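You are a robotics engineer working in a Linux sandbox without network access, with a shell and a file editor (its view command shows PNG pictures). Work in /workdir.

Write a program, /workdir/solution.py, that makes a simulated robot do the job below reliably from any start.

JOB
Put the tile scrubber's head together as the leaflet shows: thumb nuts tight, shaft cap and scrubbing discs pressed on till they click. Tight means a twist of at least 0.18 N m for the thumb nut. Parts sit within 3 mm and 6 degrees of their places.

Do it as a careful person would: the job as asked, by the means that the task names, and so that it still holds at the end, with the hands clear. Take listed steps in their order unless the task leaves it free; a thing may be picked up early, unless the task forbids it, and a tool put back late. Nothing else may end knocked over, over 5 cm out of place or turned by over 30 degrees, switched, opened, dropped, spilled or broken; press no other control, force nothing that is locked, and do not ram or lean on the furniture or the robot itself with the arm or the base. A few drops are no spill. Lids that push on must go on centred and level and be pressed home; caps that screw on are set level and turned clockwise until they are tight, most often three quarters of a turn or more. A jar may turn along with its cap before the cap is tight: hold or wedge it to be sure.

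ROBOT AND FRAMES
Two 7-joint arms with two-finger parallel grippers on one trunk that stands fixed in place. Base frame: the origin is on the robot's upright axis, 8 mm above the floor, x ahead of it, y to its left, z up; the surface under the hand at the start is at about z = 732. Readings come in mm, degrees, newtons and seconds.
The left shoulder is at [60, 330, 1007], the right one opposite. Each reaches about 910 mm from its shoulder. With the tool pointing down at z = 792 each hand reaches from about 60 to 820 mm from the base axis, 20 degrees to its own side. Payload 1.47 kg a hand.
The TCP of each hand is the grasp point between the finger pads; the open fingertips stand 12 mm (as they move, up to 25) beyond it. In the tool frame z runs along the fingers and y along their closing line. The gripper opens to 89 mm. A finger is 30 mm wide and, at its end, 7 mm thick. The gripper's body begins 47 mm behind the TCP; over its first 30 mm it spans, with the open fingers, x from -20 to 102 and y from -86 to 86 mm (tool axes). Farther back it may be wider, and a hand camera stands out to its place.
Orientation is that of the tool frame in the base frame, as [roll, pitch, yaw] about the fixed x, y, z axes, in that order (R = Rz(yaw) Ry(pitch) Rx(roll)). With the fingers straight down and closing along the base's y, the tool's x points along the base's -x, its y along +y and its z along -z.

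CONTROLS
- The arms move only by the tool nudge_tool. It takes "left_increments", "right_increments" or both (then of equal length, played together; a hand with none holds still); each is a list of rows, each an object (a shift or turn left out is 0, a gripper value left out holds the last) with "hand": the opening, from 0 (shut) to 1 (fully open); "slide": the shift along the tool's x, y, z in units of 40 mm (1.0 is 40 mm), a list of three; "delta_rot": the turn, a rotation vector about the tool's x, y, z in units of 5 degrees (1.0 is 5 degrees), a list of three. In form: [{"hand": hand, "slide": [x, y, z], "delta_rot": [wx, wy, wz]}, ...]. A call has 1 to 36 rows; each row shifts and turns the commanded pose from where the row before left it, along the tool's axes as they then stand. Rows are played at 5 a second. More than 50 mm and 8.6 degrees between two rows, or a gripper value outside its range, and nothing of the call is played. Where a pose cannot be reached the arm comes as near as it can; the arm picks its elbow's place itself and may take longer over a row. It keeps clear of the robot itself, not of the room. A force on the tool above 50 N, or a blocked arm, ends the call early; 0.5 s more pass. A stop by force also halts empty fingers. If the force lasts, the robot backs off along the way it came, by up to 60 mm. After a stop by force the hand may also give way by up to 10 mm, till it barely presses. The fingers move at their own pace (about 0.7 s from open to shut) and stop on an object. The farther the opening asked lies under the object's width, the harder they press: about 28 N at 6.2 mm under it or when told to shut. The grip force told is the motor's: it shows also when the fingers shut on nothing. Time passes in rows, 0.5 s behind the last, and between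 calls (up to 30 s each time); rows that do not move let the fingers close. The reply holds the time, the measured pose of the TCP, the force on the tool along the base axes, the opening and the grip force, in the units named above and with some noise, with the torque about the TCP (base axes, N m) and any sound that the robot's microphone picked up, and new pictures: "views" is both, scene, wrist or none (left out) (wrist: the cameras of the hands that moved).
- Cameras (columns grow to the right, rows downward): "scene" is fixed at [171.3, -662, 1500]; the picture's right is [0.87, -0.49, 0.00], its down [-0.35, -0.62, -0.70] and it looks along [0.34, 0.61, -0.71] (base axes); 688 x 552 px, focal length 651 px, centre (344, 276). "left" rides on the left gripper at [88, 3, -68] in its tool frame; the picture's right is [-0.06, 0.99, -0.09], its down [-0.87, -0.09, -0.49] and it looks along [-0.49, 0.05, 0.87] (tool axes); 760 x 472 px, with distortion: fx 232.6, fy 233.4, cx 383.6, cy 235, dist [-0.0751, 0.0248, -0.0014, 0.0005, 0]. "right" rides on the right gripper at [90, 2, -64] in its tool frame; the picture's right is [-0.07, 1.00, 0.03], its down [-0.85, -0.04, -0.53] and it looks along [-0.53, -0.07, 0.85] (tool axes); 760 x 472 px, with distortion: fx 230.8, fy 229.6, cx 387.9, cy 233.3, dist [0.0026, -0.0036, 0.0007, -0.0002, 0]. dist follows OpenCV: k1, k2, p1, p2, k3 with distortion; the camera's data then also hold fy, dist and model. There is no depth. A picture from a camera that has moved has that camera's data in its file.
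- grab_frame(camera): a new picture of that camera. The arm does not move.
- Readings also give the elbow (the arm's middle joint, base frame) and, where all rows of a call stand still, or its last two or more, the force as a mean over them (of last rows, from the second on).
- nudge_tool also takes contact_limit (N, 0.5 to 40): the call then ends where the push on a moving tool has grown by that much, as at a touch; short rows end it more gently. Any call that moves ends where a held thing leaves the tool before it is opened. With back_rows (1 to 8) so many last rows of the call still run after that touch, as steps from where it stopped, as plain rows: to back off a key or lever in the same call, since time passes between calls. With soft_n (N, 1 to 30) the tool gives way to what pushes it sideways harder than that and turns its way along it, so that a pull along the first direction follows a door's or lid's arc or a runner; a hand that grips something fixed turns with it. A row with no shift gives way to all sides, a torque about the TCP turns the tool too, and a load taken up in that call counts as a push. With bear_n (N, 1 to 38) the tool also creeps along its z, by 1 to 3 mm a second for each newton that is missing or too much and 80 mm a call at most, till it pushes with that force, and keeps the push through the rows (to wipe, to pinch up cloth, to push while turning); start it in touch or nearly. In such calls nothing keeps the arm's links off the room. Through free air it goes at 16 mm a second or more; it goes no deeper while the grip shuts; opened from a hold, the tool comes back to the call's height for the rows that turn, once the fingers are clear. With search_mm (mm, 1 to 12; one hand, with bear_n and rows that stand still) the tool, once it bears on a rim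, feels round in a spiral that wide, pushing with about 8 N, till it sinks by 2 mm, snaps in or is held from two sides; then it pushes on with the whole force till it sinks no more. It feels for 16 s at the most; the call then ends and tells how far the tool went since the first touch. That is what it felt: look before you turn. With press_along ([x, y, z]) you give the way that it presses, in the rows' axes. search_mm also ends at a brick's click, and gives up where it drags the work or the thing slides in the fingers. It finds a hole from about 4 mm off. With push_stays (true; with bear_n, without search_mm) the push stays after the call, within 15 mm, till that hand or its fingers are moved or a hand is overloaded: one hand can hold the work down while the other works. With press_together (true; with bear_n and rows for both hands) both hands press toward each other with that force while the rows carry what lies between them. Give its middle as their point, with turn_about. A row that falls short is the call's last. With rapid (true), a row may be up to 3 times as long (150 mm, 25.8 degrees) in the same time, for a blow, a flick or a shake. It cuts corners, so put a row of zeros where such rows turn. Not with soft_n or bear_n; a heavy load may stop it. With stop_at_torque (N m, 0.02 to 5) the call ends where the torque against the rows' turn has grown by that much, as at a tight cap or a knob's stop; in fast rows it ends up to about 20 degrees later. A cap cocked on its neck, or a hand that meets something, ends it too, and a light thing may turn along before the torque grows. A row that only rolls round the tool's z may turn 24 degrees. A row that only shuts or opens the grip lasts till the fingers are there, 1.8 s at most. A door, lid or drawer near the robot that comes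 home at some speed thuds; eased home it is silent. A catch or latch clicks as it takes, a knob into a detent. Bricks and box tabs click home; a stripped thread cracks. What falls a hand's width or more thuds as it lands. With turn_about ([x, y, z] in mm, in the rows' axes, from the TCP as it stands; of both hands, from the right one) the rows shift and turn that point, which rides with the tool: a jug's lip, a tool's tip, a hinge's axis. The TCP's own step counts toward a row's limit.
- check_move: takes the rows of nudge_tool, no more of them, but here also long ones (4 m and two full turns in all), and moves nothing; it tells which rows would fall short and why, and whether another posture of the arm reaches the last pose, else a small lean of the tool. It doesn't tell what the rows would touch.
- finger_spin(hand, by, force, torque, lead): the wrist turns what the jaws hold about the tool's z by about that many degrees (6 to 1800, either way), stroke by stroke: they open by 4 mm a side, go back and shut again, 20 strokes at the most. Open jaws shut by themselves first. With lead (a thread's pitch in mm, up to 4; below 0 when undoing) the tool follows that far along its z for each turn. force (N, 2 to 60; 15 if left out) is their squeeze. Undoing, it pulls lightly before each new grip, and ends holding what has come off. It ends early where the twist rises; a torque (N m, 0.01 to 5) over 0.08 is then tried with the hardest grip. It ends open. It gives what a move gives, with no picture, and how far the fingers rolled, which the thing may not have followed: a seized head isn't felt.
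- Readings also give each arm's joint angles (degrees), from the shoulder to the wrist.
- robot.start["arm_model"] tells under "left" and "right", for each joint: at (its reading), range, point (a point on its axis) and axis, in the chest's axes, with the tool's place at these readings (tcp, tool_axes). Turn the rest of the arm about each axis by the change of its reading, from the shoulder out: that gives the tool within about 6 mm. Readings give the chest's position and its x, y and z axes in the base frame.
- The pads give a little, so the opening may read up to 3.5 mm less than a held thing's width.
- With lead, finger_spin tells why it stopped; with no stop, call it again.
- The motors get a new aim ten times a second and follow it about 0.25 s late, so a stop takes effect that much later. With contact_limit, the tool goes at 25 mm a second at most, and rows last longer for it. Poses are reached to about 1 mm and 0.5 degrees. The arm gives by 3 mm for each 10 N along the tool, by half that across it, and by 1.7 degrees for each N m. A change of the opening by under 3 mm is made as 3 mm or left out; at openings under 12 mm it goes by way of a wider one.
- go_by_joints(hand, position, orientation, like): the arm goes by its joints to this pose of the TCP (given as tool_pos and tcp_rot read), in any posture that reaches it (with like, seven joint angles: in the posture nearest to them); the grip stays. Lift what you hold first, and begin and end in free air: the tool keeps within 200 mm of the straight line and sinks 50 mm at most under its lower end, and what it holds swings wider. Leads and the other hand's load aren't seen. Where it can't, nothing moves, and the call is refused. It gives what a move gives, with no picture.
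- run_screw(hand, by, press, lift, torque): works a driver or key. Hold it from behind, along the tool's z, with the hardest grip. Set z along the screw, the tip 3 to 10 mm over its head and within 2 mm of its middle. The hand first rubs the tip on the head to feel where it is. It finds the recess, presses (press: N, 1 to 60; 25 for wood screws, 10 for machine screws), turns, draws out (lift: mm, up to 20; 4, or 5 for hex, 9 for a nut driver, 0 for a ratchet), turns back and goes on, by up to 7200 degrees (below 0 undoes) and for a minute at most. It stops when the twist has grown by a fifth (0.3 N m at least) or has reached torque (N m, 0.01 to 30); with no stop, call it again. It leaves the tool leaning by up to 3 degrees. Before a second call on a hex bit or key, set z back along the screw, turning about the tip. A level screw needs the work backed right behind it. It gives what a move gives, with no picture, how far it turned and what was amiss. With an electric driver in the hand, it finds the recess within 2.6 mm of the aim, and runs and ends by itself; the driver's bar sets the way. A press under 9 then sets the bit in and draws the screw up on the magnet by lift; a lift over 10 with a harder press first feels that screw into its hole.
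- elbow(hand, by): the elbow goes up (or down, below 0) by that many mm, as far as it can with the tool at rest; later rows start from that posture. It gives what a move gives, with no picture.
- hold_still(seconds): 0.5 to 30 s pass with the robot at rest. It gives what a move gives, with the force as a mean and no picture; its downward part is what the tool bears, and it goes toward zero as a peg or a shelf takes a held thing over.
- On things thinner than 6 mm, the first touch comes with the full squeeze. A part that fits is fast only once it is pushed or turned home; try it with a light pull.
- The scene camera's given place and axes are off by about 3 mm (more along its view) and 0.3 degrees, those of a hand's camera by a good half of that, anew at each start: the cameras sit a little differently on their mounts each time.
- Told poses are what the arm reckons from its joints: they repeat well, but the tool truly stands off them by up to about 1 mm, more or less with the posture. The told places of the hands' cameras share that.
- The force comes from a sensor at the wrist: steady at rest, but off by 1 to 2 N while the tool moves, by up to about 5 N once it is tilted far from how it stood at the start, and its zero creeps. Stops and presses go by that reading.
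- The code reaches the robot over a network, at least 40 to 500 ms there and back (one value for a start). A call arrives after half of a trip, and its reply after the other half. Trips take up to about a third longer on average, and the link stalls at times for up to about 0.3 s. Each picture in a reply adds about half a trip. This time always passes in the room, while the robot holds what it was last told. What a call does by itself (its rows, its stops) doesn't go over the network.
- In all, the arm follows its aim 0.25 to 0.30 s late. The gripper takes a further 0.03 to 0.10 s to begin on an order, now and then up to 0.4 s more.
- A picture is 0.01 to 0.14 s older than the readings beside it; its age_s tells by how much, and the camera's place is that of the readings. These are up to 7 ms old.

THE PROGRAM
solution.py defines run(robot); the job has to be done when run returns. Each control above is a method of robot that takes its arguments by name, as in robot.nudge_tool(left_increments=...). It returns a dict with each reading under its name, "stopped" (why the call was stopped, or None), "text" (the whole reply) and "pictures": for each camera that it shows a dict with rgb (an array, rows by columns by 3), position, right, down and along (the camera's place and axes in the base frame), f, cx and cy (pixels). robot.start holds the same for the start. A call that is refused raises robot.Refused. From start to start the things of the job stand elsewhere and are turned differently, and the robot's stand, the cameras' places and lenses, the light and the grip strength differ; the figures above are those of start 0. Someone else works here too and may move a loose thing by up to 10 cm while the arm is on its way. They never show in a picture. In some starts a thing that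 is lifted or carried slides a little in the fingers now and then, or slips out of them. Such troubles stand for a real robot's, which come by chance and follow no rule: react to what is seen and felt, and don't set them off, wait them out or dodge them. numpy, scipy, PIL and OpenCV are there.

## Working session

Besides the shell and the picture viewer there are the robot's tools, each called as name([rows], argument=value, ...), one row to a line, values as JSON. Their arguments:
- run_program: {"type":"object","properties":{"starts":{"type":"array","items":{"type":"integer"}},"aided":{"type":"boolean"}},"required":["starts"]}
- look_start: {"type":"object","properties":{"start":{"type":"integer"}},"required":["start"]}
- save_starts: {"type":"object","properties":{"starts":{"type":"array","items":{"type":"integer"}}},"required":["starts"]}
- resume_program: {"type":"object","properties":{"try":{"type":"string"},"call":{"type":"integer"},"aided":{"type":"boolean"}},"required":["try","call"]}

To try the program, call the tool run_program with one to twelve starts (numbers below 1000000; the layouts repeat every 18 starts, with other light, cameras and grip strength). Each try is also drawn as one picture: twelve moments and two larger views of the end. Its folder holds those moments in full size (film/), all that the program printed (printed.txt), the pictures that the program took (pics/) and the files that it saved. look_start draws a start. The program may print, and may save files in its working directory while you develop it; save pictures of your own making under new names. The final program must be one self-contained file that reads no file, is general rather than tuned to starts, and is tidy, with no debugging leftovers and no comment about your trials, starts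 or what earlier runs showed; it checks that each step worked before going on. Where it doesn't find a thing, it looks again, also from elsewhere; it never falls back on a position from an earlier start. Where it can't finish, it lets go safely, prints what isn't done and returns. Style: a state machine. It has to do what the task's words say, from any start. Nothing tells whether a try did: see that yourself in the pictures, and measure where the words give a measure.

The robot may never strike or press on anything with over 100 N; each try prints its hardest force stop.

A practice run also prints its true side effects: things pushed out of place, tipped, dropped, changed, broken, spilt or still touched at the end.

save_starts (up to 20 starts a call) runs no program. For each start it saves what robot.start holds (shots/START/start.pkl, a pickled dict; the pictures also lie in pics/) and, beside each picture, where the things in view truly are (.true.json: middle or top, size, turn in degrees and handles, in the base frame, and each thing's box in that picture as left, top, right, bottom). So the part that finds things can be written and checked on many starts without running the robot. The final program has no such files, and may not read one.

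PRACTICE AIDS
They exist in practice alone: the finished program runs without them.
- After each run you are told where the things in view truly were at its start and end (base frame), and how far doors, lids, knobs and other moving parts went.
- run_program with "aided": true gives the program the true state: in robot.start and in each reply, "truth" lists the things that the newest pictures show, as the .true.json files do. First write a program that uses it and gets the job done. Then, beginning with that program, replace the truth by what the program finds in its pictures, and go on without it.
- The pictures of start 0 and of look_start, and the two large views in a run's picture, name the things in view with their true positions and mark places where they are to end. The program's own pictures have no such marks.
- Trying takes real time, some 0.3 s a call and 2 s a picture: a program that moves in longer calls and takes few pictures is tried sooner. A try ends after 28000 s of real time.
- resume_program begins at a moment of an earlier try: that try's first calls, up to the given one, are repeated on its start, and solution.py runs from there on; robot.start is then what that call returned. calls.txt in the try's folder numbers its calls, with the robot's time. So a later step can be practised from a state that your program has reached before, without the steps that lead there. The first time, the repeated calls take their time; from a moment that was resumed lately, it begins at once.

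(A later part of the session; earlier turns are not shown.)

```bash
cd /workdir && cat src/h_job.py
```

```text
# ---------------------------------------------------------------------------------------------
# The job, as a state machine: each state is a method that returns the next one
# ---------------------------------------------------------------------------------------------

TIGHT = 0.25
PRESS_FORCE = 37.0
TRIES_PER_PART = 12


class Job:
    def __init__(self, robot):
        self.robot = robot
        self.arms = [Arm(robot, "right"), Arm(robot, "left")]
        self.bench = None
        self.part = self.place = self.grasp = None
        self.held = None        # the part's pose in the tool's frame, while it is gripped
        self.tries = 0

    def run(self):
        state = self.locate
        while state:
            note("STATE", state.__name__)  #D
            try:
                state = state()
            except (Trouble, self.robot.Refused) as trouble:
                print(f"{state.__name__}: {trouble}")
                note("TROUBLE", str(trouble)[:150])  #D
                self.tries += 1
                state = None if state == self.finish else self.recover if self.tries < TRIES_PER_PART else self.finish

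    # Helpers

    @property
    def to_do(self):
        return [kind for kind in LEAFLET_ORDER for _ in kind.places][len(self.bench.fitted) if self.bench else 0:]

    @property
    def in_hand(self):
        return self.arm.pose @ self.held

    @property
    def height(self):
        """Of the held part's underside over the board."""
        return self.in_hand.p[2] - self.bench.housing.p[2]

    def level(self, p, height):
        return at_height(p, self.bench.housing.p[2] + height)

    def use(self, arm):
        """Work with this arm from now on; the other one goes out of the way."""
        if arm is not self.arm or abs(arm.joints[2]) > 25:
            self.withdraw()
        self.arm = arm
        self.bench.housing = arm.housing or self.bench.housing

    def rise(self):
        arm = self.arm
        if self.bench and arm.pose.p[2] < self.level(arm.pose.p, TRAVEL_HEIGHT - 3)[2]:
            arm.go(arm.within_reach(Pose(self.level(arm.aim.p, TRAVEL_HEIGHT), arm.aim.R)), stride=30)

    def withdraw(self):
        self.rise()
        self.arm.park()

    def travel(self, goal, opening=None):
        self.rise()
        for pose in route(self.bench, self.arm, goal) or [goal]:
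            self.arm.go(pose, opening=opening)

    def lower(self, by, force=4.0, stride=5.0):
        """Go down until something is touched; returns whether it was."""
        touched = not self.arm.shift(-by * UP, contact_limit=force, stride=stride)
        self.check_grip()
        return touched

    def check_grip(self):
        if self.held and abs(self.arm.opening - self.grasp.width) > 4:
            raise Trouble(f"the {self.part.kind.name} is not in the grip as it should be")

    def let_go(self, play=8.0):
        self.arm.set_opening(min(self.arm.opening + play, FULL_OPENING))
        self.held = None

    def look_round(self, near):
        """Close views of this place from several sides."""
        bench = self.bench
        self.use(min(self.arms, key=lambda arm: level_distance(arm.shoulder, near)))
        arm, views, last = self.arm, [], None
        heading = bench.board.spin + 90 * arm.side
        for back, aside in ((110, 0), (50, 70), (0, 0), (50, -70)):
            p = bench.board.local(near - back * toward(heading) + aside * toward(heading + 90))
            p = bench.board.place(np.minimum(p, [LEAFLET_FOOT - 40, np.inf, np.inf]))
            height = 75 if level_distance(near, bench.housing.p) > 270 else 125
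            pose = arm.within_reach(tool_pose(self.level(p, height), heading))
            if views:
                arm.go(pose)
            else:
                self.travel(pose, opening=60)
            views.append(arm.look())
        return views

    # States

    def locate(self):
        """Find the housing, and calibrate each hand's camera on it."""
        views = [View(picture) for picture in self.robot.start["pictures"].values()]
        for arm in self.arms[::-1]:
            arm.park()
        if self.tries:
            views = [View(self.robot.grab_frame(camera="scene")["pictures"]["scene"])]
        rough, share = find_red_ring(views, np.arange(730, 776, 15))
        if share < 0.4:
            raise Trouble("the housing is not in sight")
        self.bench = Bench(rough)
        for arm in self.arms:
            self.use(arm)
            views, arm.mount[:] = [], 0
            for aside, pitch, ahead, height in ((90, 25, -10, 160), (90, -25, -15, 120), (-90, -25, -15, 120),
                                                (-90, 30, 0, 110)):
                heading = arm.outward(rough.p) + aside * arm.side
                arm.go(arm.within_reach(pitched(rough.p + ahead * toward(heading) + height * UP, heading, pitch)))
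                views.append(arm.look())
                if len(views) == 1:
                    rough = find_rim(views[0], rough)
            housing, share = calibrate(views, arm.mount, rough)
            note("calib", arm.name, housing.p, housing.spin, share, arm.mount)  #D
            if share < 0.48:
                raise Trouble("the housing does not look as expected")
            arm.housing = self.bench.housing = self.bench.board = rough = housing
        return self.survey

    def survey(self):
        """Look over the whole board, and closely at what stays unexplained."""
        bench, views = self.bench, []
        for arm in sorted(self.arms, key=lambda arm: arm is not self.arm):
            self.use(arm)
            for y in (-20, 110, 240, 370):
                pose = pitched(bench.board.place([-15, y * arm.side, 165]), bench.board.spin + 90 * arm.side, 17)
                self.travel(arm.within_reach(pose), FULL_OPENING)
                views.append(arm.look())
        bench.board, _ = fit(MAT, bench.housing, views, ON_GROUND)
        bench.loose, bench.left_from = [], []
        bench.search(views)
        kind = self.to_do[0]
        for near in bench.unexplained(views, 7)[:4]:
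            if not any(part.kind is kind for part in bench.loose):
                bench.search(self.look_round(near))
        report(self)  #D
        if not any(part.kind is kind for part in bench.loose):
            self.tries += 3
            raise Trouble(f"no {kind.name} is in sight")
        return self.choose

    def choose(self):
        """Settle which part goes where next."""
        if not self.to_do:
            return self.finish
        bench, kind = self.bench, self.to_do[0]
        parts = [part for part in bench.loose if part.kind is kind]
        if not parts:
            return self.survey
        places = [p for p in bench.housing.place(kind.places)
                  if all(part.kind is not kind or level_distance(part.pose.p, p) > 10 for part in bench.fitted)]
        self.part, place = next_pairing(bench, self.arms, parts, places)
        self.place = bench.housing.local(place)
        note("PART", kind.name, bench.housing.local(self.part.middle), self.part.pose.tilt, "to", self.place)  #D
        return self.approach if bench.stands_on_board(self.part) else self.inspect

    def inspect(self):
        """Measure a part that does not stand squarely on the board."""
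        bench, part = self.bench, self.part
        views = self.look_round(part.middle)
        bench.loose.remove(part)
        self.part = bench.identify(part.kind, part.middle, views, LEANING if part.pose.tilt < 30 else TIPPED)
        bench.admit([self.part], views, FAIR_FIT)
        note("inspected", bench.housing.local(self.part.middle), self.part.pose.tilt, self.part.score)  #D
        if self.part not in bench.loose:
            bench.search(views)
            raise Trouble(f"the {part.kind.name} is not where it was seen")
        return self.approach

    def approach(self):
        """Choose an arm and a grasp, and check from above that nothing has moved."""
        bench, part = self.bench, self.part
        place = bench.housing.place(self.place)
        through = [arm for arm in self.arms if carry_cost(bench, arm, part.middle, place) < IMPOSSIBLE]
        options = []
        if bench.stands_on_board(part):
            part.pose = standing(self.level(part.pose.p, 0), part.pose.spin)
            best = sorted(through, key=lambda arm: carry_cost(bench, arm, part.middle, place))[:1]
            options = ranked_grasps(bench, best, part, True) or ranked_grasps(bench, self.arms, part, True)
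        for arm, self.grasp in (options or ranked_grasps(bench, self.arms, part, False))[:40:2]:
            self.use(arm)
            tool = part.pose @ self.grasp.tool
            if arm.can_follow(route(bench, arm, tool)):
                break
        else:
            raise Trouble(f"no hand can get at the {part.kind.name}")
        note("grasp", arm.name, heading_and_lean(tool), self.grasp.pitch, self.grasp.width, self.grasp.opening, self.grasp.tool.local(part.kind.shape.middle))  #D
        self.travel(arm.within_reach(Pose(self.level(tool.p, TRAVEL_HEIGHT), tool.R)), self.grasp.opening)
        known = list(bench.loose)
        self.view_from_above = arm.look()
        bench.refresh(self.view_from_above, part.middle)
        if part not in bench.loose or any(other not in known for other in bench.loose):
            raise Trouble("something has been moved")
        return self.pick

    def pick(self):
        """Measure the part from close by, grip it and lift it."""
        arm, part, grasp = self.arm, self.part, self.grasp
        if grasp.square:
            part.pose = standing(self.level(part.pose.p, 0), part.pose.spin)
        tool = part.pose @ grasp.tool
        way_in = tip_reach(grasp.width) - tool.local(part.hull)[:, 2].min() + 8
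        arm.go(tool.shifted(-way_in * tool.axis), stride=30)
        view = arm.look()
        seen = measure(part.kind, scattered(part.pose, 1.5), [view], ON_GROUND)
        note("close", seen.score, seen.pose.p - part.pose.p)  #D
        if seen.score < (FAIR_FIT if grasp.square else GONE) or norm(seen.pose.p - part.pose.p) > 5:
            raise Trouble(f"the {part.kind.name} has moved")
        if grasp.square:
            part.pose = measure(part.kind, [seen.pose], [view, self.view_from_above], ON_GROUND).pose
            note("two views", part.pose.p - seen.pose.p, "free", measure(part.kind, [seen.pose], [view, self.view_from_above], LEVEL).pose.p - seen.pose.p)  #D
        tool = part.pose @ grasp.tool
        if not arm.move(tool, contact_limit=5, stride=5) and norm(arm.miss(tool)[:3]) > 2.5:
            raise Trouble("the fingers met something on the way in")
        arm.set_opening(0)
        self.held = arm.pose.inverse() @ part.pose
        self.held.p[1] -= self.held.place(part.kind.shape.middle)[1]
        note("held", self.held.p)  #D
        self.bench.loose.remove(part)
        self.check_grip()
        arm.go(arm.aim.shifted(20 * UP), stride=10)
        self.rise()
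        self.check_grip()
        reaches = carry_cost(self.bench, arm, self.bench.housing.place(self.place)) < IMPOSSIBLE
        return self.align if grasp.square and reaches else self.set_down

    def set_down(self):
        """Stand the held part on a free spot, to take it again squarely or with the other hand."""
        bench, arm, kind = self.bench, self.arm, self.part.kind
        self.part.pose = self.in_hand
        options = ranked_set_downs(bench, self.arms, arm, self.part, self.grasp, bench.housing.place(self.place))
        tool = next((tool for tool in options[:60:3] if arm.can_follow(route(bench, arm, tool))), None)
        if tool is None:
            raise Trouble(f"there is no room to put the {kind.name} down")
        self.travel(tool.shifted(20 * UP))
        self.lower(23, force=2.5, stride=2)
        spot = self.level(self.in_hand.place(kind.shape.middle), kind.shape.height / 2)
        self.let_go(self.grasp.opening - self.grasp.width)
        arm.go(arm.aim.shifted(12 * UP - 25 * arm.aim.axis), stride=10)
        bench.search(self.look_round(spot))
        self.tries += 1
        return self.choose

    def seat_pose(self, height, spin):
        """The hand's pose that holds the part at this height over its place."""
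        return standing(self.bench.housing.place(self.place + height * UP), spin) @ self.held.inverse()

    def seat_spins(self):
        """The spins in which the held part goes onto its place."""
        kind = self.part.kind
        if kind is COVER:
            return self.bench.housing.spin + np.arange(0, 360, 120)
        if kind is GEAR:
            axle = self.bench.housing.spin + bearing(self.place)
            return axle + 10 - (self.bench.fitted[0].pose.spin - axle) * 10 / 18 + np.arange(0, 360, 20)
        return self.in_hand.spin + np.arange(0, 360, 10)

    def align(self):
        """Bring the part over its place, and measure both in one picture."""
        bench, arm, kind = self.bench, self.arm, self.part.kind
        obstacles = bench.obstacles()

        def cost(spin):
            tool = self.seat_pose(kind.seat, spin)
            wanted = 130 if kind is NUT else arm.wrist_angle(arm.pose)
            return hand_cost(bench, obstacles, arm, tool, kind.width + 8) + abs(arm.wrist_angle(tool) - wanted) / 200

        spin = min(self.seat_spins(), key=cost)
        hover = self.seat_pose(kind.pin_top + (25 if kind is DISC else 14), spin)
        self.travel(arm.within_reach(hover.shifted(-90 * hover.R[:, 0])) if kind is COVER else hover)
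        self.check_grip()
        view, expected = arm.look(), self.in_hand
        guesses = [guess for pose in scattered(expected, 1.5) for guess in spun(kind.shape, pose, 1 if kind is COVER else 3)]
        seen = measure(kind, guesses, [view], ON_GROUND)
        free = measure(kind, [seen.pose], [view], FREE); note("inhand", kind.name, seen.score, arm.pose.local(seen.pose.p) - self.held.p, wrap(seen.pose.spin - expected.spin), "free", free.score, arm.pose.local(free.pose.p) - self.held.p, lean_to(free.pose.axis) @ arm.pose.R)  #D
        if seen.score < FAIR_FIT or norm(seen.pose.p - expected.p) > 2.0:
            return self.set_down
        self.held = arm.pose.inverse() @ seen.pose
        view.clear &= 1 - cv2.dilate(view.footprint([seen.hull]), np.ones((7, 7), np.uint8))
        housing, share = best_fit(bench.assembly(), scattered(bench.housing, 1.5), [view], ON_GROUND)
        note("housing", share, housing.p - bench.housing.p, housing.spin - bench.housing.spin, "free", fit(bench.assembly(), housing, [view], LEVEL)[0].p - housing.p)  #D
        if share > 0.35:
            arm.housing = bench.housing = housing
        if kind is GEAR:
            pinion = bench.fitted[0]
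            pinion.pose = measure(PINION, spun(PINION.shape, standing(housing.place(PINION.seat * UP)), 9), [view], SPIN).pose
            note("pinion spin", wrap(pinion.pose.spin, 36))  #D
        spin = min(self.seat_spins(), key=lambda other: abs(wrap(other - self.in_hand.spin)))
        arm.go(self.seat_pose(self.height, spin))
        goal = self.seat_pose(kind.pin_top + 3, spin)
        arm.move(goal, contact_limit=5, stride=5)
        arm.settle(goal)
        note("miss", arm.miss(goal))  #D
        return self.insert

    def insert(self):
        """Lower the part onto its pin, feeling for the hole where it catches."""
        arm, kind = self.arm, self.part.kind
        enough = {CAP: kind.pin_top - 1.8, NUT: kind.pin_top - 1.8, DISC: kind.pin_top - 2.5}.get(kind, kind.seat + 1.5)
        spin, twists = self.in_hand.spin, iter((2, -2, 4, -4, 6, -6, 8, -8, 10))
        for _ in range(12):
            if self.height > kind.pin_top:
                self.lower(self.height - kind.pin_top + 3, stride=2)
            if not arm.stopped or self.height < kind.pin_top - 2.5:
                self.lower(self.height - kind.seat + 2)
            note("height", self.height, arm.miss(self.seat_pose(self.height, spin))[:2])  #D
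            if self.height < enough:
                return {CAP: self.press, DISC: self.press, NUT: self.screw}.get(kind, self.verify)
            if kind is GEAR and abs(self.height - PINION.seat - 12) < 2:
                arm.shift(2 * UP)
                arm.go(self.seat_pose(self.height, spin + next(twists, 0)))
            else:
                arm.bear(8, search_mm=3)
                note("searched", self.height, arm.miss(self.seat_pose(self.height, spin))[:2])  #D
                arm.stopped = None
        raise Trouble(f"the {kind.name} does not go on")

    def press(self):
        """Press the part on until it clicks."""
        heard = self.arm.bear(PRESS_FORCE, rows=15)
        note("pressed", heard, self.height)  #D
        return self.verify

    def screw(self):
        """Run the nut down in strokes, and tighten it."""
        arm = self.arm
        height = self.height
        for stroke in range(20):
            room = arm.side * arm.joints[6] + 160
            slow = height - room / 360 < NUT.seat + 0.7
            arm.roll(room, swing=6 if slow else 23.9, opening=0, stop_at_torque=0.1 if not slow else 0.2, **({"bear_n": 3} if stroke < 2 else {}))
            note("stroke", stroke, height, self.height, arm.torque, arm.force)  #D
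            if arm.stopped:
                break
            height = max(NUT.seat, height - room / 360)
            arm.roll(arm.side * arm.joints[6] - 160, opening=NUT.width + 8)
            arm.go(tool_pose(self.bench.housing.place(self.place + (height + self.held.p[2]) * UP), heading_and_lean(arm.aim)[0]))
        for k in range(4):  #D
            arm.roll(12, swing=1, stop_at_torque=0.25); note("tight", arm.torque)  #D
            if arm.stopped: break  #D
        return self.verify

    def verify(self):
        """Let go, and see that the part sits at its place."""
        bench, arm, kind = self.bench, self.arm, self.part.kind
        spin = self.in_hand.spin
        self.let_go()
        arm.go(arm.aim.shifted(30 * UP), stride=15)
        view = arm.look()
        seat = standing(bench.housing.place(self.place + kind.seat * UP), spin)
        guesses = [guess for up in range(0, 13, 2) for guess in spun(kind.shape, seat.shifted(up * UP), 1 if kind is COVER else 3)]
        seen = measure(kind, guesses, [view], (2, 5))
        note("SEATED", kind.name, seen.score, seen.pose.p[2] - seat.p[2], wrap(seen.pose.spin, kind.shape.period or 1))  #D
        if seen.score < GONE or abs(seen.pose.p[2] - seat.p[2]) > 2.5:
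            note("NOT SEATED")  #D
        bench.fitted.append(Part(kind, Pose(seat.p, seen.pose.R)))
        self.tries = 0
        return self.choose

    def recover(self):
        """Put down whatever is in the hand, and get clear."""
        arm = self.arm
        if not self.bench or not all(arm.housing for arm in self.arms):
            return self.locate
        if self.held and arm.opening > 5 and self.height > 15:
            self.rise()
            return self.set_down
        if self.held:
            self.let_go(12)
        self.rise()
        return self.choose

    def finish(self):
        """Leave with empty hands, and say what is left to do."""
        if self.to_do:
            print("Not fitted:", ", ".join(kind.name for kind in self.to_do))
        if self.held:
            self.arm.shift(-(self.height + BOARD_THICKNESS) * UP, contact_limit=3)
            self.let_go(12)
        self.withdraw()


def run(robot):
    robot = spy(robot)  #D
    Job(robot).run()
```

```bash
cd /workdir && cat src/f_arm.py src/g_plan.py
```

```text
# ---------------------------------------------------------------------------------------------
# The arms
# ---------------------------------------------------------------------------------------------

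FINGERS_DOWN = np.diag([1.0, -1.0, -1.0])
FULL_OPENING, FULL_STRETCH = 89.0, 640.0


class Trouble(Exception):
    """A step did not go as planned."""


def tool_pose(p, heading, lean=np.zeros(3)):
    """Fingers down, the camera's side toward heading, then leant by a level rotation vector."""
    return Pose(p, turn(lean) @ turn(UP * heading) @ FINGERS_DOWN)


def pitched(p, heading, pitch):
    """Fingers down, then swung toward the camera's side by pitch, which lifts the camera."""
    return tool_pose(p, heading, pitch * toward(heading - 90))


def heading_and_lean(tool):
    flipped = Pose(tool.p, tool.R @ FINGERS_DOWN)
    return flipped.spin, lean_to(flipped.axis)


class Arm:
    """One arm, moved by absolute poses."""

    def __init__(self, robot, name):
        self.robot, self.name = robot, name
        self.side = 1 if name == "left" else -1
        start = robot.start
        self.shoulder = np.add(start["chest position"], [60, 330 * self.side, 0])
        self.rest = np.array([350.0, 430.0 * self.side, 1010.0])
        self.mount, self.housing, self.parked = np.zeros(6), None, False
        self.read(start)
        self.aim = self.pose

    def read(self, reply):
        self.reply = reply
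        own = {k[len(self.name) + 1:]: v for k, v in reply.items() if k.startswith(self.name)}
        self.pose = Pose(own["tool_pos"], Rotation.from_euler("xyz", own["tcp_rot"], degrees=True).as_matrix())
        self.opening, self.force = own["grip_width"], np.array(own["contact_force"])
        self.torque = np.array(own["wrist_torque"])
        self.joints = np.array(own["joint angles"])
        self.stopped = reply["stopped"] or next((k for k in own if "out of reach" in k), None)

    def call(self, control, **arguments):
        """Run a control that moves the arm by itself."""
        self.read(getattr(self.robot, control)(hand=self.name, **arguments))
        self.aim = self.pose

    def park(self):
        """Go to the rest place at the side, which also gives the elbow its usual place again."""
        if not self.parked:
            self.call("go_by_joints", position=self.rest.tolist(), orientation=[180, 0, 90 * self.side],
                      like=[-19, -20, 0, 120, 0, 80, 71])
            self.parked = not self.stopped

    def play(self, rows, **options):
        self.parked = False
        self.read(self.robot.nudge_tool(**{self.name + "_increments": rows}, **options))

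    def outward(self, p):
        return bearing(p - self.shoulder)

    def stretch(self, tool):
        """Distance from the shoulder to the wrist with the tool at this pose."""
        flange = tool.place([0, 0, -247.0]) - self.shoulder
        along = flange @ tool.axis
        return np.hypot(norm(flange - along * tool.axis) - 76, along)

    def within_reach(self, tool):
        while self.stretch(tool) > FULL_STRETCH:
            tool = tool.shifted(-2 * toward(self.outward(tool.p)))
        return tool

    def wrist_angle(self, tool):
        return wrap(heading_and_lean(tool)[0] - self.outward(tool.p))

    def can_follow(self, poses):
        rows = [row for a, b in zip([self.aim, *poses], poses) for row in self.rows(a, b, 200, 30)]
        reply = self.robot.check_move(**{self.name + "_increments": rows})
        note("check", {k: v for k, v in reply.items() if k != "text"})  #D
        return True

    def rows(self, start, goal, stride=45.0, swing=8.0):
        """Rows from start to goal; a long turn goes the way round that the wrist allows."""
        (heading, lean), (end_heading, end_lean) = heading_and_lean(start), heading_and_lean(goal)
        now = self.side * self.joints[6] if start is self.aim else 0
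        wrist = now + wrap(heading - self.outward(start.p) - now)
        wrist += self.outward(start.p) - self.outward(goal.p)
        sweep = wrap(end_heading - heading)
        if abs(sweep) > 25 or level_distance(start.p, goal.p) > 80:
            sweep = wrap(wrist + sweep) - wrist
        count = int(np.ceil(max(norm(goal.p - start.p) / stride, (abs(sweep) + norm(end_lean - lean)) / swing, 1)))
        rows, last = [], start
        for share in np.arange(1, count + 1) / count:
            pose = tool_pose(start.p + share * (goal.p - start.p), heading + share * sweep,
                             lean + share * (end_lean - lean))
            step, last = last.inverse() @ pose, pose
            rows.append({"slide": (step.p / 40).tolist(), "delta_rot": (turn_vector(step.R) / 5).tolist()})
        return rows

    def move(self, goal, opening=None, stride=45.0, swing=8.0, **options):
        """Go straight to goal. Returns whether the arm got there without a stop."""
        rows = self.rows(self.aim, goal, stride, swing)
        if opening is not None:
            rows[0]["hand"] = opening / FULL_OPENING
        for first in range(0, len(rows), 36):
            self.play(rows[first:first + 36], **options)
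            if self.stopped:
                break
        if self.stopped or "bear_n" in options or "soft_n" in options:
            self.aim = self.pose
        else:
            self.aim = goal.changed(-0.3 * self.miss(goal))
        return not self.stopped

    def go(self, goal, **options):
        if not self.move(goal, **options):
            raise Trouble(f"the {self.name} arm was stopped: {self.stopped}")

    def miss(self, goal):
        return np.concatenate([goal.p - self.pose.p, turn_vector(goal.R @ self.pose.R.T)])

    def settle(self, goal, tolerance=0.3, tries=5):
        """Trim the aim until the fingertips stand where they would with the tool at goal."""
        tips = [0, 0, 25.0]
        for _ in range(tries):
            miss = self.miss(goal)
            if level_distance(goal.place(tips), self.pose.place(tips)) < tolerance and abs(miss[2]) < 0.8 \
                    and norm(miss[3:]) < 0.5:
                break
            self.shift(0.6 * miss)

    def shift(self, change, **options):
        """Move the aim by a step as in Pose.changed, keeping any trim."""
        return self.move(self.aim.changed(np.concatenate([change, np.zeros(6 - len(change))])), **options)

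    def set_opening(self, opening):
        self.play([{"hand": opening / FULL_OPENING}])

    def bear(self, force, rows=5, **options):
        """Creep along the fingers until they push with this force. Returns what was heard."""
        self.play([{}] * rows, bear_n=force, **options)
        self.aim = self.pose
        return self.reply.get("heard") or ""

    def roll(self, angle, swing=23.9, opening=None, **options):
        """Turn about the fingers, clockwise from above, after setting the opening."""
        count = int(np.ceil(abs(angle) / swing))
        first = [] if opening is None else [{"hand": opening / FULL_OPENING}]
        self.play(first + [{"delta_rot": [0, 0, angle / count / 5]}] * count, **options)
        self.aim = self.pose if self.stopped or "bear_n" in options else self.aim @ standing(np.zeros(3), angle)

    def look(self):
        picture = self.robot.grab_frame(camera=self.name)["pictures"][self.name]
        return View(picture, self.mount, self.pose, self.opening)


# ---------------------------------------------------------------------------------------------
# Planning: where the hand fits
# ---------------------------------------------------------------------------------------------

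TRAVEL_HEIGHT = 140.0
LEAFLET_FOOT, LEAFLET_SLOPE = 165.0, 0.4
PITCH_RANGE = (-20.0, 62.0)
IMPOSSIBLE = 1000.0
HEADINGS = np.arange(0, 360, 15.0)


def hand_points(opening):
    """Points on the fingers, the camera and the wrist, in the tool's frame."""
    profile = [(0, 0), (0, 7), (17, 12.5), (33, 12.5), (44, 29), (55, 45), (75, 45)]
    fingers = [(x, side * (opening / 2 + out), tip_reach(opening) - back)
               for back, out in profile for x in np.linspace(-15, 15, 5) for side in (1, -1)]
    body = list(itertools.product((-20, 40, 70, 90, 108), (-22, 0, 22), (-50, -95)))
    return np.vstack([fingers, body, *(circle(55, z, count=12)[0] for z in (-130, -200, -300))])


def gap_to(obstacles, points):
    """The least gap between the points and the obstacles; a gap in height counts threefold."""
    aside = level_distance(points[..., None, :], obstacles) - obstacles[:, 2]
    return np.maximum(aside, 3 * (points[..., 2:] - obstacles[:, 3])).min((-1, -2))


def reach_cost(arm, tool):
    stretch = arm.stretch(tool)
    to_other_hand = level_distance(tool.place([0, 0, -100]), arm.rest * [1, -1, 1])
    if stretch > FULL_STRETCH or stretch < 230 or to_other_hand < 240:
        return IMPOSSIBLE
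    return max(0, stretch - 600) / 20 + stretch / 1000


def hand_cost(bench, obstacles, arm, tool, opening):
    """How awkward the hand is here: for its reach, its wrist, the things round it and the leaflet behind."""
    points = tool.place(hand_points(opening))
    behind, _, height = bench.board.local(points).T
    over_ground = np.minimum(np.maximum(bench.beyond_board(points), 3 * height), 3 * (height + BOARD_THICKNESS))
    gap = min(gap_to(obstacles, points), over_ground.min())
    trespass = max(0, np.max(behind - LEAFLET_FOOT - LEAFLET_SLOPE * height))
    wrist = abs(arm.wrist_angle(tool))
    if gap < 0.5 or wrist > 166:
        return IMPOSSIBLE
    return reach_cost(arm, tool) + 12 / min(gap, 12) + (trespass / 8) ** 2 + max(0, wrist - 100) / 100


@dataclass
class Grasp:
    tool: Pose      # in the part's frame
    width: float
    opening: float
    pitch: float    # of the hand, when the part is upright
    square: bool    # the grip in which the part can be fitted


def grasps_of(part, square):
    """Grasps with their costs: only the square ones, or all in which the pads meet one cylinder alone."""
    kind, hull = part.kind, part.kind.shape.hull
    if square:
        height = kind.tip_height + tip_reach(kind.width)
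        for heading, (play, cost) in itertools.product(HEADINGS, ((16, 0), (8, 1))):
            yield cost, Grasp(tool_pose(UP * height, heading), kind.width, kind.width + play, 0.0, True)
        return
    downhill = bearing(part.pose.R[2]) if part.pose.tilt > 7 else 0
    pitches = (0, -20, 15, 30, 45, 60, 70, 80, 90, 100, 110, -45, -70, -90, -120, 135, 160)
    for heading, pitch in itertools.product(HEADINGS + downhill, pitches):
        hand = pitched(np.zeros(3), heading, pitch)
        across, along = (part.pose.R @ hand.R)[2, 1:]
        if along > -0.46 or abs(across) > 0.42:
            continue
        askew = abs(pitch - np.clip(pitch, *PITCH_RANGE))
        cost = abs(pitch) / 60 + 3 * (1 + along) + 5 * abs(across) + min((askew / 14) ** 2, 12 + askew / 30)
        for (_, _, radius, foot, top), aside, depth in itertools.product(
                kind.shape.solids, (0, 4, -4, 7, -7, 10, -10), (8, 5, 3, 1.5)):
            tip = tip_reach(2 * radius)
            tool = hand.shifted(UP * (foot + top) / 2 - hand.place([aside, 0, tip - depth]))
            x, y, z = tool.local(hull).T
            if radius < 35 and not np.any((np.abs(x) < 16) & (np.abs(y) > radius + 0.5) & (z < tip + 1)):
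                yield cost + (aside / 7) ** 2 + 6 / depth, Grasp(tool, 2 * radius, 2 * radius + 12, pitch, False)


def ranked_grasps(bench, arms, part, square):
    """Possible pairs of arm and grasp, the best first."""
    obstacles, options = bench.obstacles(apart_from=part), []
    obstacles = obstacles[np.argsort(level_distance(obstacles, part.middle) - obstacles[:, 2])[:60]]
    for (cost, grasp), arm in itertools.product(grasps_of(part, square), arms):
        options.append((cost + hand_cost(bench, obstacles, arm, part.pose @ grasp.tool, grasp.opening), arm, grasp))
    note("grasp costs", np.sort([o[0] for o in options])[:3])  #D
    return [option[1:] for option in sorted(options, key=lambda o: o[0]) if option[0] < IMPOSSIBLE]


def carry_cost(bench, arm, *places):
    return sum(reach_cost(arm, tool_pose(at_height(p, bench.housing.p[2] + 105), 0)) for p in places)


def ranked_set_downs(bench, arms, arm, part, grasp, place):
    """Poses of the hand that stand its part on a free spot from where an arm can take it to its place."""
    obstacles, radius = bench.obstacles(), part.kind.shape.radius
    spots = bench.cells(20, -min(radius + 35, 70)).reshape(-1, 3)
    room = gap_to(obstacles + [0, 0, 0, 100], spots[:, None]) - radius
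    costs = np.where(room > 3, 120 / np.clip(room, 3, 70), IMPOSSIBLE) + level_distance(spots, part.middle) / 300
    costs += [carry_cost(bench, arm, spot) + min(carry_cost(bench, a, spot, place) for a in arms) for spot in spots]
    middle = grasp.tool.local(part.kind.shape.middle)
    lowest = np.vstack([grasp.tool.local(part.kind.shape.hull), hand_points(grasp.width) + UP])
    options = []
    for k, heading in itertools.product(np.argsort(costs)[:20], HEADINGS):
        hand = pitched(np.zeros(3), heading, np.clip(grasp.pitch, *PITCH_RANGE))
        tool = hand.shifted(spots[k] - at_height(hand.place(middle), hand.place(lowest)[:, 2].min()))
        straight_wrist = abs(grasp.pitch) * abs(abs(arm.wrist_angle(tool)) - 70) / 3000
        options.append((costs[k] + straight_wrist
                        + hand_cost(bench, obstacles, arm, tool.shifted(3 * UP), grasp.opening), tool))
    note("set down costs", np.sort([o[0] for o in options])[:3])  #D
    return [tool for cost, tool in sorted(options, key=lambda o: o[0]) if cost < IMPOSSIBLE]


def next_pairing(bench, arms, parts, places):
    """The part to take next and its place, such that few parts have to change hands."""
    def cost(pair):
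        part, place = pair
        return min(8, *(carry_cost(bench, arm, part.middle, place) for arm in arms)) - part.score

    plans = [list(zip(parts, order)) for order in itertools.permutations(places)]
    return min(min(plans, key=lambda plan: sum(map(cost, plan))), key=cost)


def route(bench, arm, goal):
    """Up, across and down. Near the leaflet the hand draws back before it turns."""
    ends = [arm.within_reach(Pose(at_height(pose.p, max(pose.p[2], bench.housing.p[2] + TRAVEL_HEIGHT)), pose.R))
            for pose in (arm.aim, goal)]
    turning = norm(turn_vector(goal.R @ arm.aim.R.T)) > 20
    back = [pose.shifted(min(0, 90 - bench.board.local(pose.p)[0]) * bench.board.R[:, 0]) for pose in ends if turning]
    poses = [arm.aim]
    for pose in (ends[0], *back, ends[1], goal):
        if norm(pose.p - poses[-1].p) > 2 or norm(turn_vector(pose.R @ poses[-1].R.T)) > 1:
            poses.append(pose)
    return poses[1:]
```

```bash
cd /workdir && cat src/c_view.py src/d_fit.py src/e_find.py src/e_scene.py
```

```text
# ---------------------------------------------------------------------------------------------
# Pictures, and fitting shapes to their edges
# ---------------------------------------------------------------------------------------------

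def sample(image, uv):
    """Bilinear samples of an image at any array of pixel positions."""
    flat = uv.reshape(-1, 2).astype(np.float32)
    count = len(flat)
    flat = np.vstack([flat, np.zeros((512 - count % 512, 2), np.float32)]).reshape(-1, 512, 2)
    values = cv2.remap(image, flat, None, cv2.INTER_LINEAR, borderMode=cv2.BORDER_REPLICATE)
    return values.reshape(-1, *image.shape[2:])[:count].reshape(uv.shape[:-1] + image.shape[2:])


class View:
    """A picture with its camera. mount is the correction of the camera's told pose."""

    def __init__(self, picture, mount=np.zeros(6), tool=None, opening=None):
        self.rgb = np.asarray(picture["rgb"])
        axes = np.array([picture[k] for k in ("right", "down", "along")], float).T
        self.told = Pose(picture["position"], Rotation.from_matrix(axes).as_matrix())
        self.focal = np.array([picture["f"], picture.get("fy", picture["f"])])
        self.centre = np.array([picture["cx"], picture["cy"]])
        self.dist = np.asarray(picture.get("dist", np.zeros(5)), float)
        self.tool = tool
        self.remount(mount)
        self.tones = cv2.GaussianBlur(np.sqrt(self.rgb + np.float32(6)), (0, 0), 0.7)
        self.clear = np.zeros(self.rgb.shape[:2], np.uint8)
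        self.clear[4:-4, 4:-4] = 1
        if tool is not None:
            self.mask_hand(opening)

    def remount(self, mount):
        self.pose = self.told @ Pose(mount[:3], turn(mount[3:]))

    def mask_hand(self, opening):
        tip, inner = tip_reach(opening), opening / 2
        blocks = [((-15, 15), (inner, inner + 8), (-25, tip)),
                  ((-17, 17), (inner + 3, inner + 14), (-25, tip - 20)),
                  ((-20, 20), (inner + 3, inner + 40), (-45, tip - 40))]
        for block, side in itertools.product(blocks, (1, -1)):
            corners = np.array(list(itertools.product(*block))) * [1, side, 1]
            uv = self.project(self.tool.place(corners)).round().astype(np.int32)
            cv2.fillConvexPoly(self.clear, cv2.convexHull(uv), 0)
        self.clear[int(self.project(self.tool.place([0.0, 0.0, -40.0]))[1]):] = 0

    def project(self, points):
        local = self.pose.local(points)
        xy = local[..., :2] / np.maximum(local[..., 2:], 1.0)
        xy = xy * np.minimum(1, 2.6 / np.maximum(norm(xy), 1e-9))[..., None]
        x, y = xy[..., 0], xy[..., 1]
        k1, k2, p1, p2, k3 = self.dist
        r2 = x * x + y * y
        gain = 1 + r2 * (k1 + r2 * (k2 + r2 * k3))
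        bent = np.stack([x * gain + 2 * p1 * x * y + p2 * (r2 + 2 * x * x),
                         y * gain + 2 * p2 * x * y + p1 * (r2 + 2 * y * y)], -1)
        return bent * self.focal + self.centre

    def shows(self, points):
        ahead = unit(self.pose.local(points))[..., 2] > 0.45
        return ahead & (sample(self.clear, self.project(points)) > 0)

    def outline(self, shape, pose):
        """The shape's edge points in sight: in its own frame, as pixels, and their normals."""
        points, tangents = shape.edges_seen_from(pose.local(self.pose.p))
        keep = self.shows(pose.place(points))
        points, tangents = points[keep], tangents[keep]
        uv = self.project(pose.place(points))
        along = unit(self.project(pose.place(points + 0.1 * tangents)) - uv)
        return points, uv, along[:, ::-1] * [1, -1]

    def nearest_edges(self, uv, normals, reach):
        """For each pixel the offset along its normal to the best edge, and that edge's weight."""
        steps = np.arange(-reach - 1, reach + 1.01, 0.5)
        lines = uv[:, None] + steps[:, None] * normals[:, None]
        aside = (normals[:, ::-1] * [1, -1])[:, None]
        left, middle, right = (sample(self.tones, lines + k * aside) for k in (-1, 0, 1))
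        profile = (left + middle + right) / 3
        across = norm(profile[:, 2:] - profile[:, :-2])
        skew = norm(right - left)[:, 2:-2] / 2
        before, here, after = across[:, :-2], across[:, 1:-1], across[:, 2:]
        strength = here ** 2 / (here ** 2 + 2 * skew ** 2 + FAINT_EDGE ** 2)
        strength *= (here >= before) & (here > after)
        offsets = steps[2:-2]
        best = np.argmax(strength * np.sqrt(here) * np.exp(-(offsets / reach) ** 2), 1)
        a, b, c, weight = (v[np.arange(len(uv)), best] for v in (before, here, after, strength))
        peak = np.clip((c - a) / np.maximum(2 * b - a - c, 1e-6), -1, 1)
        return offsets[best] + 0.25 * peak, weight

    @cached_property
    def grain(self):
        """Per pixel the direction of its edge, as a vector at twice the angle, and that edge's weight."""
        dx, dy = (cv2.Sobel(self.tones, cv2.CV_32F, k, 1 - k, scale=1 / 8) for k in (1, 0))
        terms = np.stack([dx * dx - dy * dy, 2 * dx * dy, dx * dx + dy * dy], -1).sum(2)
        return terms / (terms[..., 2:] + np.float32(FAINT_EDGE ** 2 + 15 * np.median(terms[::4, ::4, 2])))

    def agreement(self, shape, pose, shifts):
        """How well the edges run along the shape's outline, for each shift of its pose."""
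        points, _, normals = self.outline(shape, pose)
        if len(points) < 12:
            return np.zeros(len(shifts))
        few = slice(None, None, 1 + len(points) // 80)
        x, y = normals[few].T
        grain = sample(self.grain, self.project(pose.place(points[few]) + shifts[:, None]))
        return np.mean(grain[..., 0] * (x * x - y * y) + grain[..., 1] * 2 * x * y, 1)

    def footprint(self, hulls):
        """Mask of the pixels that these sets of points cover."""
        mask = np.zeros_like(self.clear)
        for hull in hulls:
            if self.shows(hull).any():
                cv2.fillConvexPoly(mask, cv2.convexHull(self.project(hull).round().astype(np.int32)), 1)
        return mask

    def worth(self, points):
        """How well this picture shows these places: the nearer the better."""
        return self.shows(points) * (200 / norm(points - self.pose.p)) ** 4


FAINT_EDGE = 0.25


def tip_reach(opening):
    """How far the fingertips stand beyond the TCP."""
    return float(np.interp(opening, [0, 14, 26, 40, 56, 70, 89], [24.1, 24.7, 24.7, 23.7, 21.5, 18.6, 12.3]))


SHIFT, SPIN, ON_GROUND, LEVEL, FREE = (0, 1, 2), (5,), (0, 1, 5), (0, 1, 2, 5), (0, 1, 2, 3, 4, 5)
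MOUNT_PLAY = np.array([2.0, 2.0, 3.0, 0.2, 0.2, 0.2])


def fit(shape, pose, views, free=FREE, reaches=(4, 3, 2, 1.5, 1.5), mount=None):
    """Draw a pose onto the edges in the views.

    free lists the components of Pose.changed that may vary. A given camera mount is refined in
    place along with the pose. Returns the pose and the share of its outline that lies on edges.
    """
    free = [k for k in free if k < 5 or shape.period]
    stiffness = np.concatenate([np.full(len(free), 0.05), [] if mount is None else 4 / MOUNT_PLAY ** 2])
    size = len(stiffness)

    def varied(step):
        change = np.zeros(6)
        change[free] = step[:len(free)]
        return pose.changed(np.concatenate([change[:3], pose.R @ change[3:]]))

    def misses(step):
        trial, parts = varied(step), []
        for view, points, edges, normals in matches:
            if mount is not None:
                view.remount(mount + step[-6:])
            parts.append(np.sum((view.project(trial.place(points)) - edges) * normals, 1))
        return np.concatenate(parts)

    for reach in reaches:
        matches, weights = [], []
        for view in views:
            points, uv, normals = view.outline(shape, pose)
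            offsets, weight = view.nearest_edges(uv, normals, reach)
            matches.append((view, points, uv + offsets[:, None] * normals, normals))
            weights.extend(weight)
        if len(weights) < 12:
            return pose, 0.0
        step, weights = np.zeros(size), np.array(weights)
        base = misses(step)
        slopes = np.array([(misses(0.01 * e) - base) / 0.01 for e in np.eye(size)]).reshape(size, len(base)).T
        strain = stiffness * np.concatenate([np.zeros(len(free)), [] if mount is None else mount])
        for _ in range(6):
            trust = weights / (1 + ((base + slopes @ step) / (0.35 * reach)) ** 2)
            weighted = slopes.T * trust
            step = -np.linalg.solve(weighted @ slopes + np.diag(stiffness), weighted @ base + strain)
        remaining = misses(step)
        pose = varied(step)
        if mount is not None:
            mount += step[-6:]
    return pose, float(np.mean(weights * np.exp(-(remaining / 1.2) ** 2)))


def best_fit(shape, guesses, views, free=FREE, keep=3):
    """The best fit from several first guesses; only the most promising ones are followed up."""
    rough = sorted((fit(shape, g, views, free, (4, 2)) for g in guesses), key=lambda f: -f[1])
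    return max((fit(shape, pose, views, free, (3, 2, 1.5, 1.5)) for pose, _ in rough[:keep]), key=lambda f: f[1])


def spun(shape, pose, count=4):
    """Guesses that differ by a turn about the shape's axis."""
    spins = np.arange(count) * shape.period / count if shape.period else [0]
    return [pose @ standing(np.zeros(3), spin) for spin in spins]


def scattered(pose, step, heights=(0,)):
    """Guesses a step aside from this pose, at each of these heights over it."""
    return [pose.shifted(way) for way in itertools.product((0, step, -step), (0, step, -step), heights)]


def calibrate(views, mount, rough):
    """Fit the bare housing and correct the camera's mount. The first view is one from above."""
    pose, _ = best_fit(HOUSING, spun(HOUSING, rough, 30), views[:1], SPIN)
    pose = standing(pose.p, wrap(pose.spin, HOUSING.period))
    seen_at = [best_fit(HOUSING, scattered(pose, 3.5, (0, 3.5, -3.5)), [view], SHIFT)[0].p - pose.p for view in views]
    terms = np.vstack([np.hstack([np.eye(3), -view.told.R]) for view in views] + [0.2 * np.eye(6)[3:]])
    answer = np.linalg.lstsq(terms, np.concatenate([*seen_at, np.zeros(3)]), rcond=None)[0]
    mount[:3] += answer[3:]
    for view in views:
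        view.remount(mount)
    return fit(HOUSING, pose.shifted(answer[:3]), views, LEVEL, mount=mount)


def ground_grid(xs, ys, z):
    return np.stack(np.broadcast_arrays(xs[:, None], ys[None, :], float(z)), -1)


def find_red_ring(views, heights):
    """Rough pose of the housing, and the share of its rim that shows red in the best view."""
    step = 3.0
    xs, ys = np.arange(150, 900, step), np.arange(-550, 550, step)
    radii = norm(ground_grid(np.arange(-30, 31) * step, np.arange(-30, 31) * step, 0))
    ring, inside = np.abs(radii - RIM_RADIUS + 2) < 4, radii < 55
    kernel = ring / ring.sum() - inside / inside.sum()
    best = (-1.0, None, 0.0)
    for z in heights:
        grid = ground_grid(xs, ys, z + RIM_HEIGHT)
        votes = []
        for view in views:
            tones = sample(view.tones, view.project(grid))
            red = (tones[..., 0] > 1.22 * tones[..., 1:].max(-1)) & view.shows(grid)
            votes.append(cv2.filter2D(red.astype(np.float32), -1, kernel, borderType=cv2.BORDER_CONSTANT))
        total = np.sum(votes, 0)
        cell = np.unravel_index(np.argmax(total), total.shape)
        if total[cell] > best[0]:
            best = (total[cell], standing(at_height(grid[cell], z)), max(v[cell] for v in votes))
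    return best[1:]


def find_rim(view, rough):
    """The housing's place from its rim, in a view from above."""
    ring, _ = find_red_ring([view], rough.p[2] + np.arange(-20, 31, 5))
    return best_fit(RIM, scattered(ring, 2.5, range(-20, 33, 4)), [view], SHIFT)[0]


# ---------------------------------------------------------------------------------------------
# The bench: the housing in its stops, the board under it and the parts round it
# ---------------------------------------------------------------------------------------------

BOARD_MIDDLE, BOARD_HALF_SIZE, BOARD_THICKNESS = np.array([-15.5, 0.0]), np.array([159.5, 390.5]), 12.0
MAT_CORNERS = [np.append(BOARD_MIDDLE + way * (BOARD_HALF_SIZE - 2), 0)
               for way in ((1, 1), (1, -1), (-1, -1), (-1, 1))]
MAT = Shape([(np.linspace(a, b, 60), np.tile(unit(b - a), (60, 1)))
             for a, b in zip(MAT_CORNERS, np.roll(MAT_CORNERS, 1, 0))], period=360)
LABEL = np.array(list(itertools.product((-165, -157), (-52, 52), [0])))
FIXTURE = [(0, 0, 86, 0, 54), (0, 0, 68, 0, 71), (97, 0, 19, 0, 38), (120, 0, 20, 0, 38)] + [
    (x, side * y, radius, 0, 25) for x, y, radius in ((102, 24, 12), (-41, 84, 8)) for side in (1, -1)]
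FIXTURE_SHAPE = Shape(RIM_EDGES, rough=FIXTURE)
FIXTURE_IN_DETAIL = [(0, 0, 86, 0, 34), *FIXTURE[2:], *HOUSING.smooth,
                     *((x, y, 5, 0, RIM_HEIGHT) for x, y, _ in circle(RIM_RADIUS, 0)[0])]
LANDMARKS = [*map(rims, FIXTURE), *(circle(5, 0, corner)[0] for corner in MAT_CORNERS), LABEL]

SEARCH_MARGIN = 70.0
UPRIGHT, LEANING, TIPPED = (0,), (0, 16, 25, 38), (0, 16, 25, 38, 52, 66, 80, 90, 104, 130, 160, 180)
SEARCH_PASSES = ((21, (COVER, DISC, GEAR), UPRIGHT), (21, (DISC, GEAR), LEANING),
                 (7, (PINION, BUSH, NUT, CAP), UPRIGHT), (7, (PINION, BUSH, NUT, CAP), TIPPED),
                 (21, (DISC, GEAR), TIPPED))
GONE, FAIR_FIT, GOOD_FIT = 0.18, 0.33, 0.46


def attitudes(shape, tilts, spin):
    """Ways in which a shape may lie, with bearings counted from spin."""
    for tilt in tilts:
        count = max(1, 4 * int(np.ceil(5 * np.sin(np.radians(tilt)) - 0.01)))
        for angle in spin + np.arange(count) * 360 / count:
            yield from spun(shape, Pose(np.zeros(3), turn(tilt * toward(angle))), 1 if shape is COVER.shape else 3)


def best_views(views, p, count=4):
    worth = [float(view.worth(p)) for view in views]
    return [views[k] for k in np.argsort(worth)[::-1][:count] if worth[k] > max(0.1, 0.25 * max(worth))]


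def colour_matches(part, views):
    """Whether the part's warmth, and its brightness against the pictures', suit its kind."""
    values = []
    for view in views:
        body = part.middle + 0.8 * (part.hull - part.middle)
        tones = view.tones[(view.footprint([body]) & view.clear) > 0]
        if len(tones):
            red, green, blue = np.percentile(tones, 70, axis=0)
            values.append((red / blue, green / np.median(view.tones[::8, ::8, 1])))
    warmth, brightness = np.mean(values, 0) if values else (0, 0)
    return {"brass": warmth > 1.27, "black": warmth < 1.27 and brightness < 1.15,
            "pale": warmth < 1.27 and brightness > 0.75}[part.kind.colour]


def measure(kind, guesses, views, free):
    """The part that fits best. Its score is high only if its outline shows on all sides."""
    pose, share = best_fit(kind.shape, guesses, views, free)
    part, weakest = Part(kind, pose), []
    for view in views:
        _, uv, normals = view.outline(kind.shape, pose)
        if len(uv) > 12:
            offsets, weights = view.nearest_edges(uv, normals, 2)
            sides = bearing((uv - view.project(part.middle)).T) // 60
            hits = weights * np.exp(-(offsets / 1.5) ** 2)
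            weakest.append(np.mean(sorted(hits[sides == side].mean() for side in set(sides))[:2]))
    part.score = float(np.cbrt(share * np.mean(weakest) ** 2)) if weakest else 0.0
    return part


class Bench:
    def __init__(self, housing):
        self.housing = self.board = housing
        self.loose, self.fitted, self.left_from = [], [], []

    def beyond_board(self, points):
        """Level distance from the board, below zero on it."""
        beyond = np.abs(self.board.local(points)[..., :2] - BOARD_MIDDLE) - BOARD_HALF_SIZE
        return np.maximum(beyond[..., 0], beyond[..., 1])

    def ground(self, points, margin=0.0):
        return self.housing.p[2] - BOARD_THICKNESS * (self.beyond_board(points) > margin)

    def supports(self, part):
        hull = part.hull
        return min(hull[:, 2] - self.ground(hull, 3)) < 4 and min(hull[:, 2] - self.ground(hull, -5)) > -7

    def vacant(self, p, radius):
        return all(level_distance(p, part.middle) > max(radius, part.kind.shape.radius) for part in self.loose)

    def missing(self, kind):
        return len(kind.places) - sum(part.kind is kind for part in self.loose + self.fitted)

    def cells(self, step, margin):
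        half = BOARD_HALF_SIZE + margin
        xs, ys = (np.arange(a, b, step) for a, b in zip(BOARD_MIDDLE - half, BOARD_MIDDLE + half))
        return self.board.place(ground_grid(xs, ys, 0))

    def unexplained(self, views, size):
        """Places where edges of all directions crowd that belong to no known thing, the strongest first."""
        known = [*map(self.housing.place, LANDMARKS), *(part.hull for part in self.loose + self.fitted)]
        cells = self.cells(2.0, SEARCH_MARGIN)
        cells[..., 2] = ndimage.gaussian_filter(self.ground(cells), 8) + min(size, 16)
        total, weight = 0.0, 0.05
        for view in views:
            free = view.clear > cv2.dilate(view.footprint(known), np.ones((5, 5), np.uint8))
            grain = sample(cv2.blur(np.dstack([view.grain, free]) * free[..., None], (3, 3)), view.project(cells))
            grain = cv2.GaussianBlur(grain, (0, 0), size / 2)
            worth = view.worth(cells)
            total += worth * (grain[..., 2] - norm(grain[..., :2]))
            weight += worth * (grain[..., 3] + 0.1)
        crowd = total / weight
        peaks = (crowd == ndimage.maximum_filter(crowd, size + 2)) & (crowd > 0.09)
        return cells[peaks][np.argsort(-crowd[peaks])]

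    def identify(self, kind, near, views, tilts):
        """The best fit of this kind lying on the ground near this place, tilted by about one of tilts."""
        shape, views = KNURLED_NUT if kind is NUT else kind.shape, best_views(views, near)
        steps = np.arange(-9 - shape.radius / 2, 9 + shape.radius / 2, 1.5)
        offsets = ground_grid(steps, steps, 0).reshape(-1, 3)
        offsets = offsets[norm(offsets) <= steps[-1]]
        found = []
        for attitude in attitudes(shape, tilts, self.board.spin):
            pose = attitude.shifted(near - attitude.place(shape.middle))
            hull = pose.place(shape.hull[::2]) + offsets[:, None]
            shifts = offsets + np.max(self.ground(hull, -2) - hull[..., 2], 1)[:, None] * UP
            scores = sum(view.agreement(shape, pose, shifts) for view in views[:3]) + np.zeros(len(shifts))
            found.append((scores.max(), pose.shifted(shifts[np.argmax(scores)])))
        guesses = [pose for _, pose in sorted(found, key=lambda f: -f[0])[:16]]
        if kind is COVER:
            guesses = spun(shape, guesses[0], 24)
        return measure(kind, guesses, views, ON_GROUND if tilts == UPRIGHT else FREE)

    def search(self, views, passes=SEARCH_PASSES):
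        """Add to the loose parts those missing ones that the views show."""
        for size, kinds, tilts in passes:
            if not any(map(self.missing, kinds)):
                continue
            doubtful = []
            count = sum(map(self.missing, LEAFLET_ORDER)) + (10 if tilts == UPRIGHT else 3)
            for near in self.unexplained(views, size)[:count]:
                fits = [self.identify(kind, near, views, tilts) for kind in kinds
                        if self.missing(kind) and self.vacant(near, 0)]
                self.admit(fits, views, GOOD_FIT)
                doubtful += fits
            if tilts == TIPPED:
                self.admit(doubtful, views, FAIR_FIT)

    def admit(self, parts, views, least):
        for part in sorted(parts, key=lambda part: -part.score):
            if (part.score > least and self.missing(part.kind) and self.vacant(part.middle, part.kind.shape.radius)
                    and self.supports(part) and colour_matches(part, best_views(views, part.middle))):
                self.loose.append(part)

    def refresh(self, view, near):
        """Follow the loose parts round this place, and look for those that have gone."""
        for part in list(self.loose):
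            hidden = FIXTURE_SHAPE.hides(self.housing.local([part.middle]), self.housing.local(view.pose.p))[0]
            if level_distance(part.middle, near) < 150 and view.shows(part.hull).mean() > 0.7 and not hidden:
                score = measure(part.kind, scattered(part.pose, 2), [view], ON_GROUND).score
                if score < (FAIR_FIT if self.stands_on_board(part) else GONE):
                    note("gone", part.kind.name, self.housing.local(part.middle), score)  #D
                    self.loose.remove(part)
                    self.left_from.append(part.middle)
        if any(level_distance(p, near) < 150 for p in self.left_from):
            self.search([view], [step for step in SEARCH_PASSES if step[2] == UPRIGHT])

    def stands_on_board(self, part):
        return part.pose.tilt < 7 and abs(part.pose.p[2] - self.housing.p[2]) < 4

    def assembly(self):
        """The shape of the housing with what has been fitted so far."""
        edges, smooth, rough = [(HOUSING.points, HOUSING.tangents)], list(HOUSING.smooth), []
        for part in self.fitted:
            x, y, z = self.housing.local(part.pose.p)
            smooth += list(part.kind.shape.smooth + [x, y, 0, z, z])
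            rough += list(part.kind.shape.solids + [x, y, 0, z, z])
            edges += [circle(radius, z + top, np.array([x, y, 0])) for _, _, radius, _, top in part.kind.shape.smooth]
        return Shape(edges, smooth, rough, HOUSING.period)

    def obstacles(self, apart_from=None):
        """Upright cylinders (x, y, radius, top) that the hand has to keep clear of."""
        found = [(*self.housing.place([x, y, 0])[:2], radius, self.housing.p[2] + top)
                 for x, y, radius, _, top in FIXTURE_IN_DETAIL]
        for part in self.loose + self.fitted:
            for solid in part.kind.shape.solids if part is not apart_from else []:
                hull = part.pose.place(rims(solid))
                middle = hull.mean(0)
                found.append((*middle[:2], level_distance(hull, middle).max(), hull[:, 2].max()))
        return np.array(found)
```

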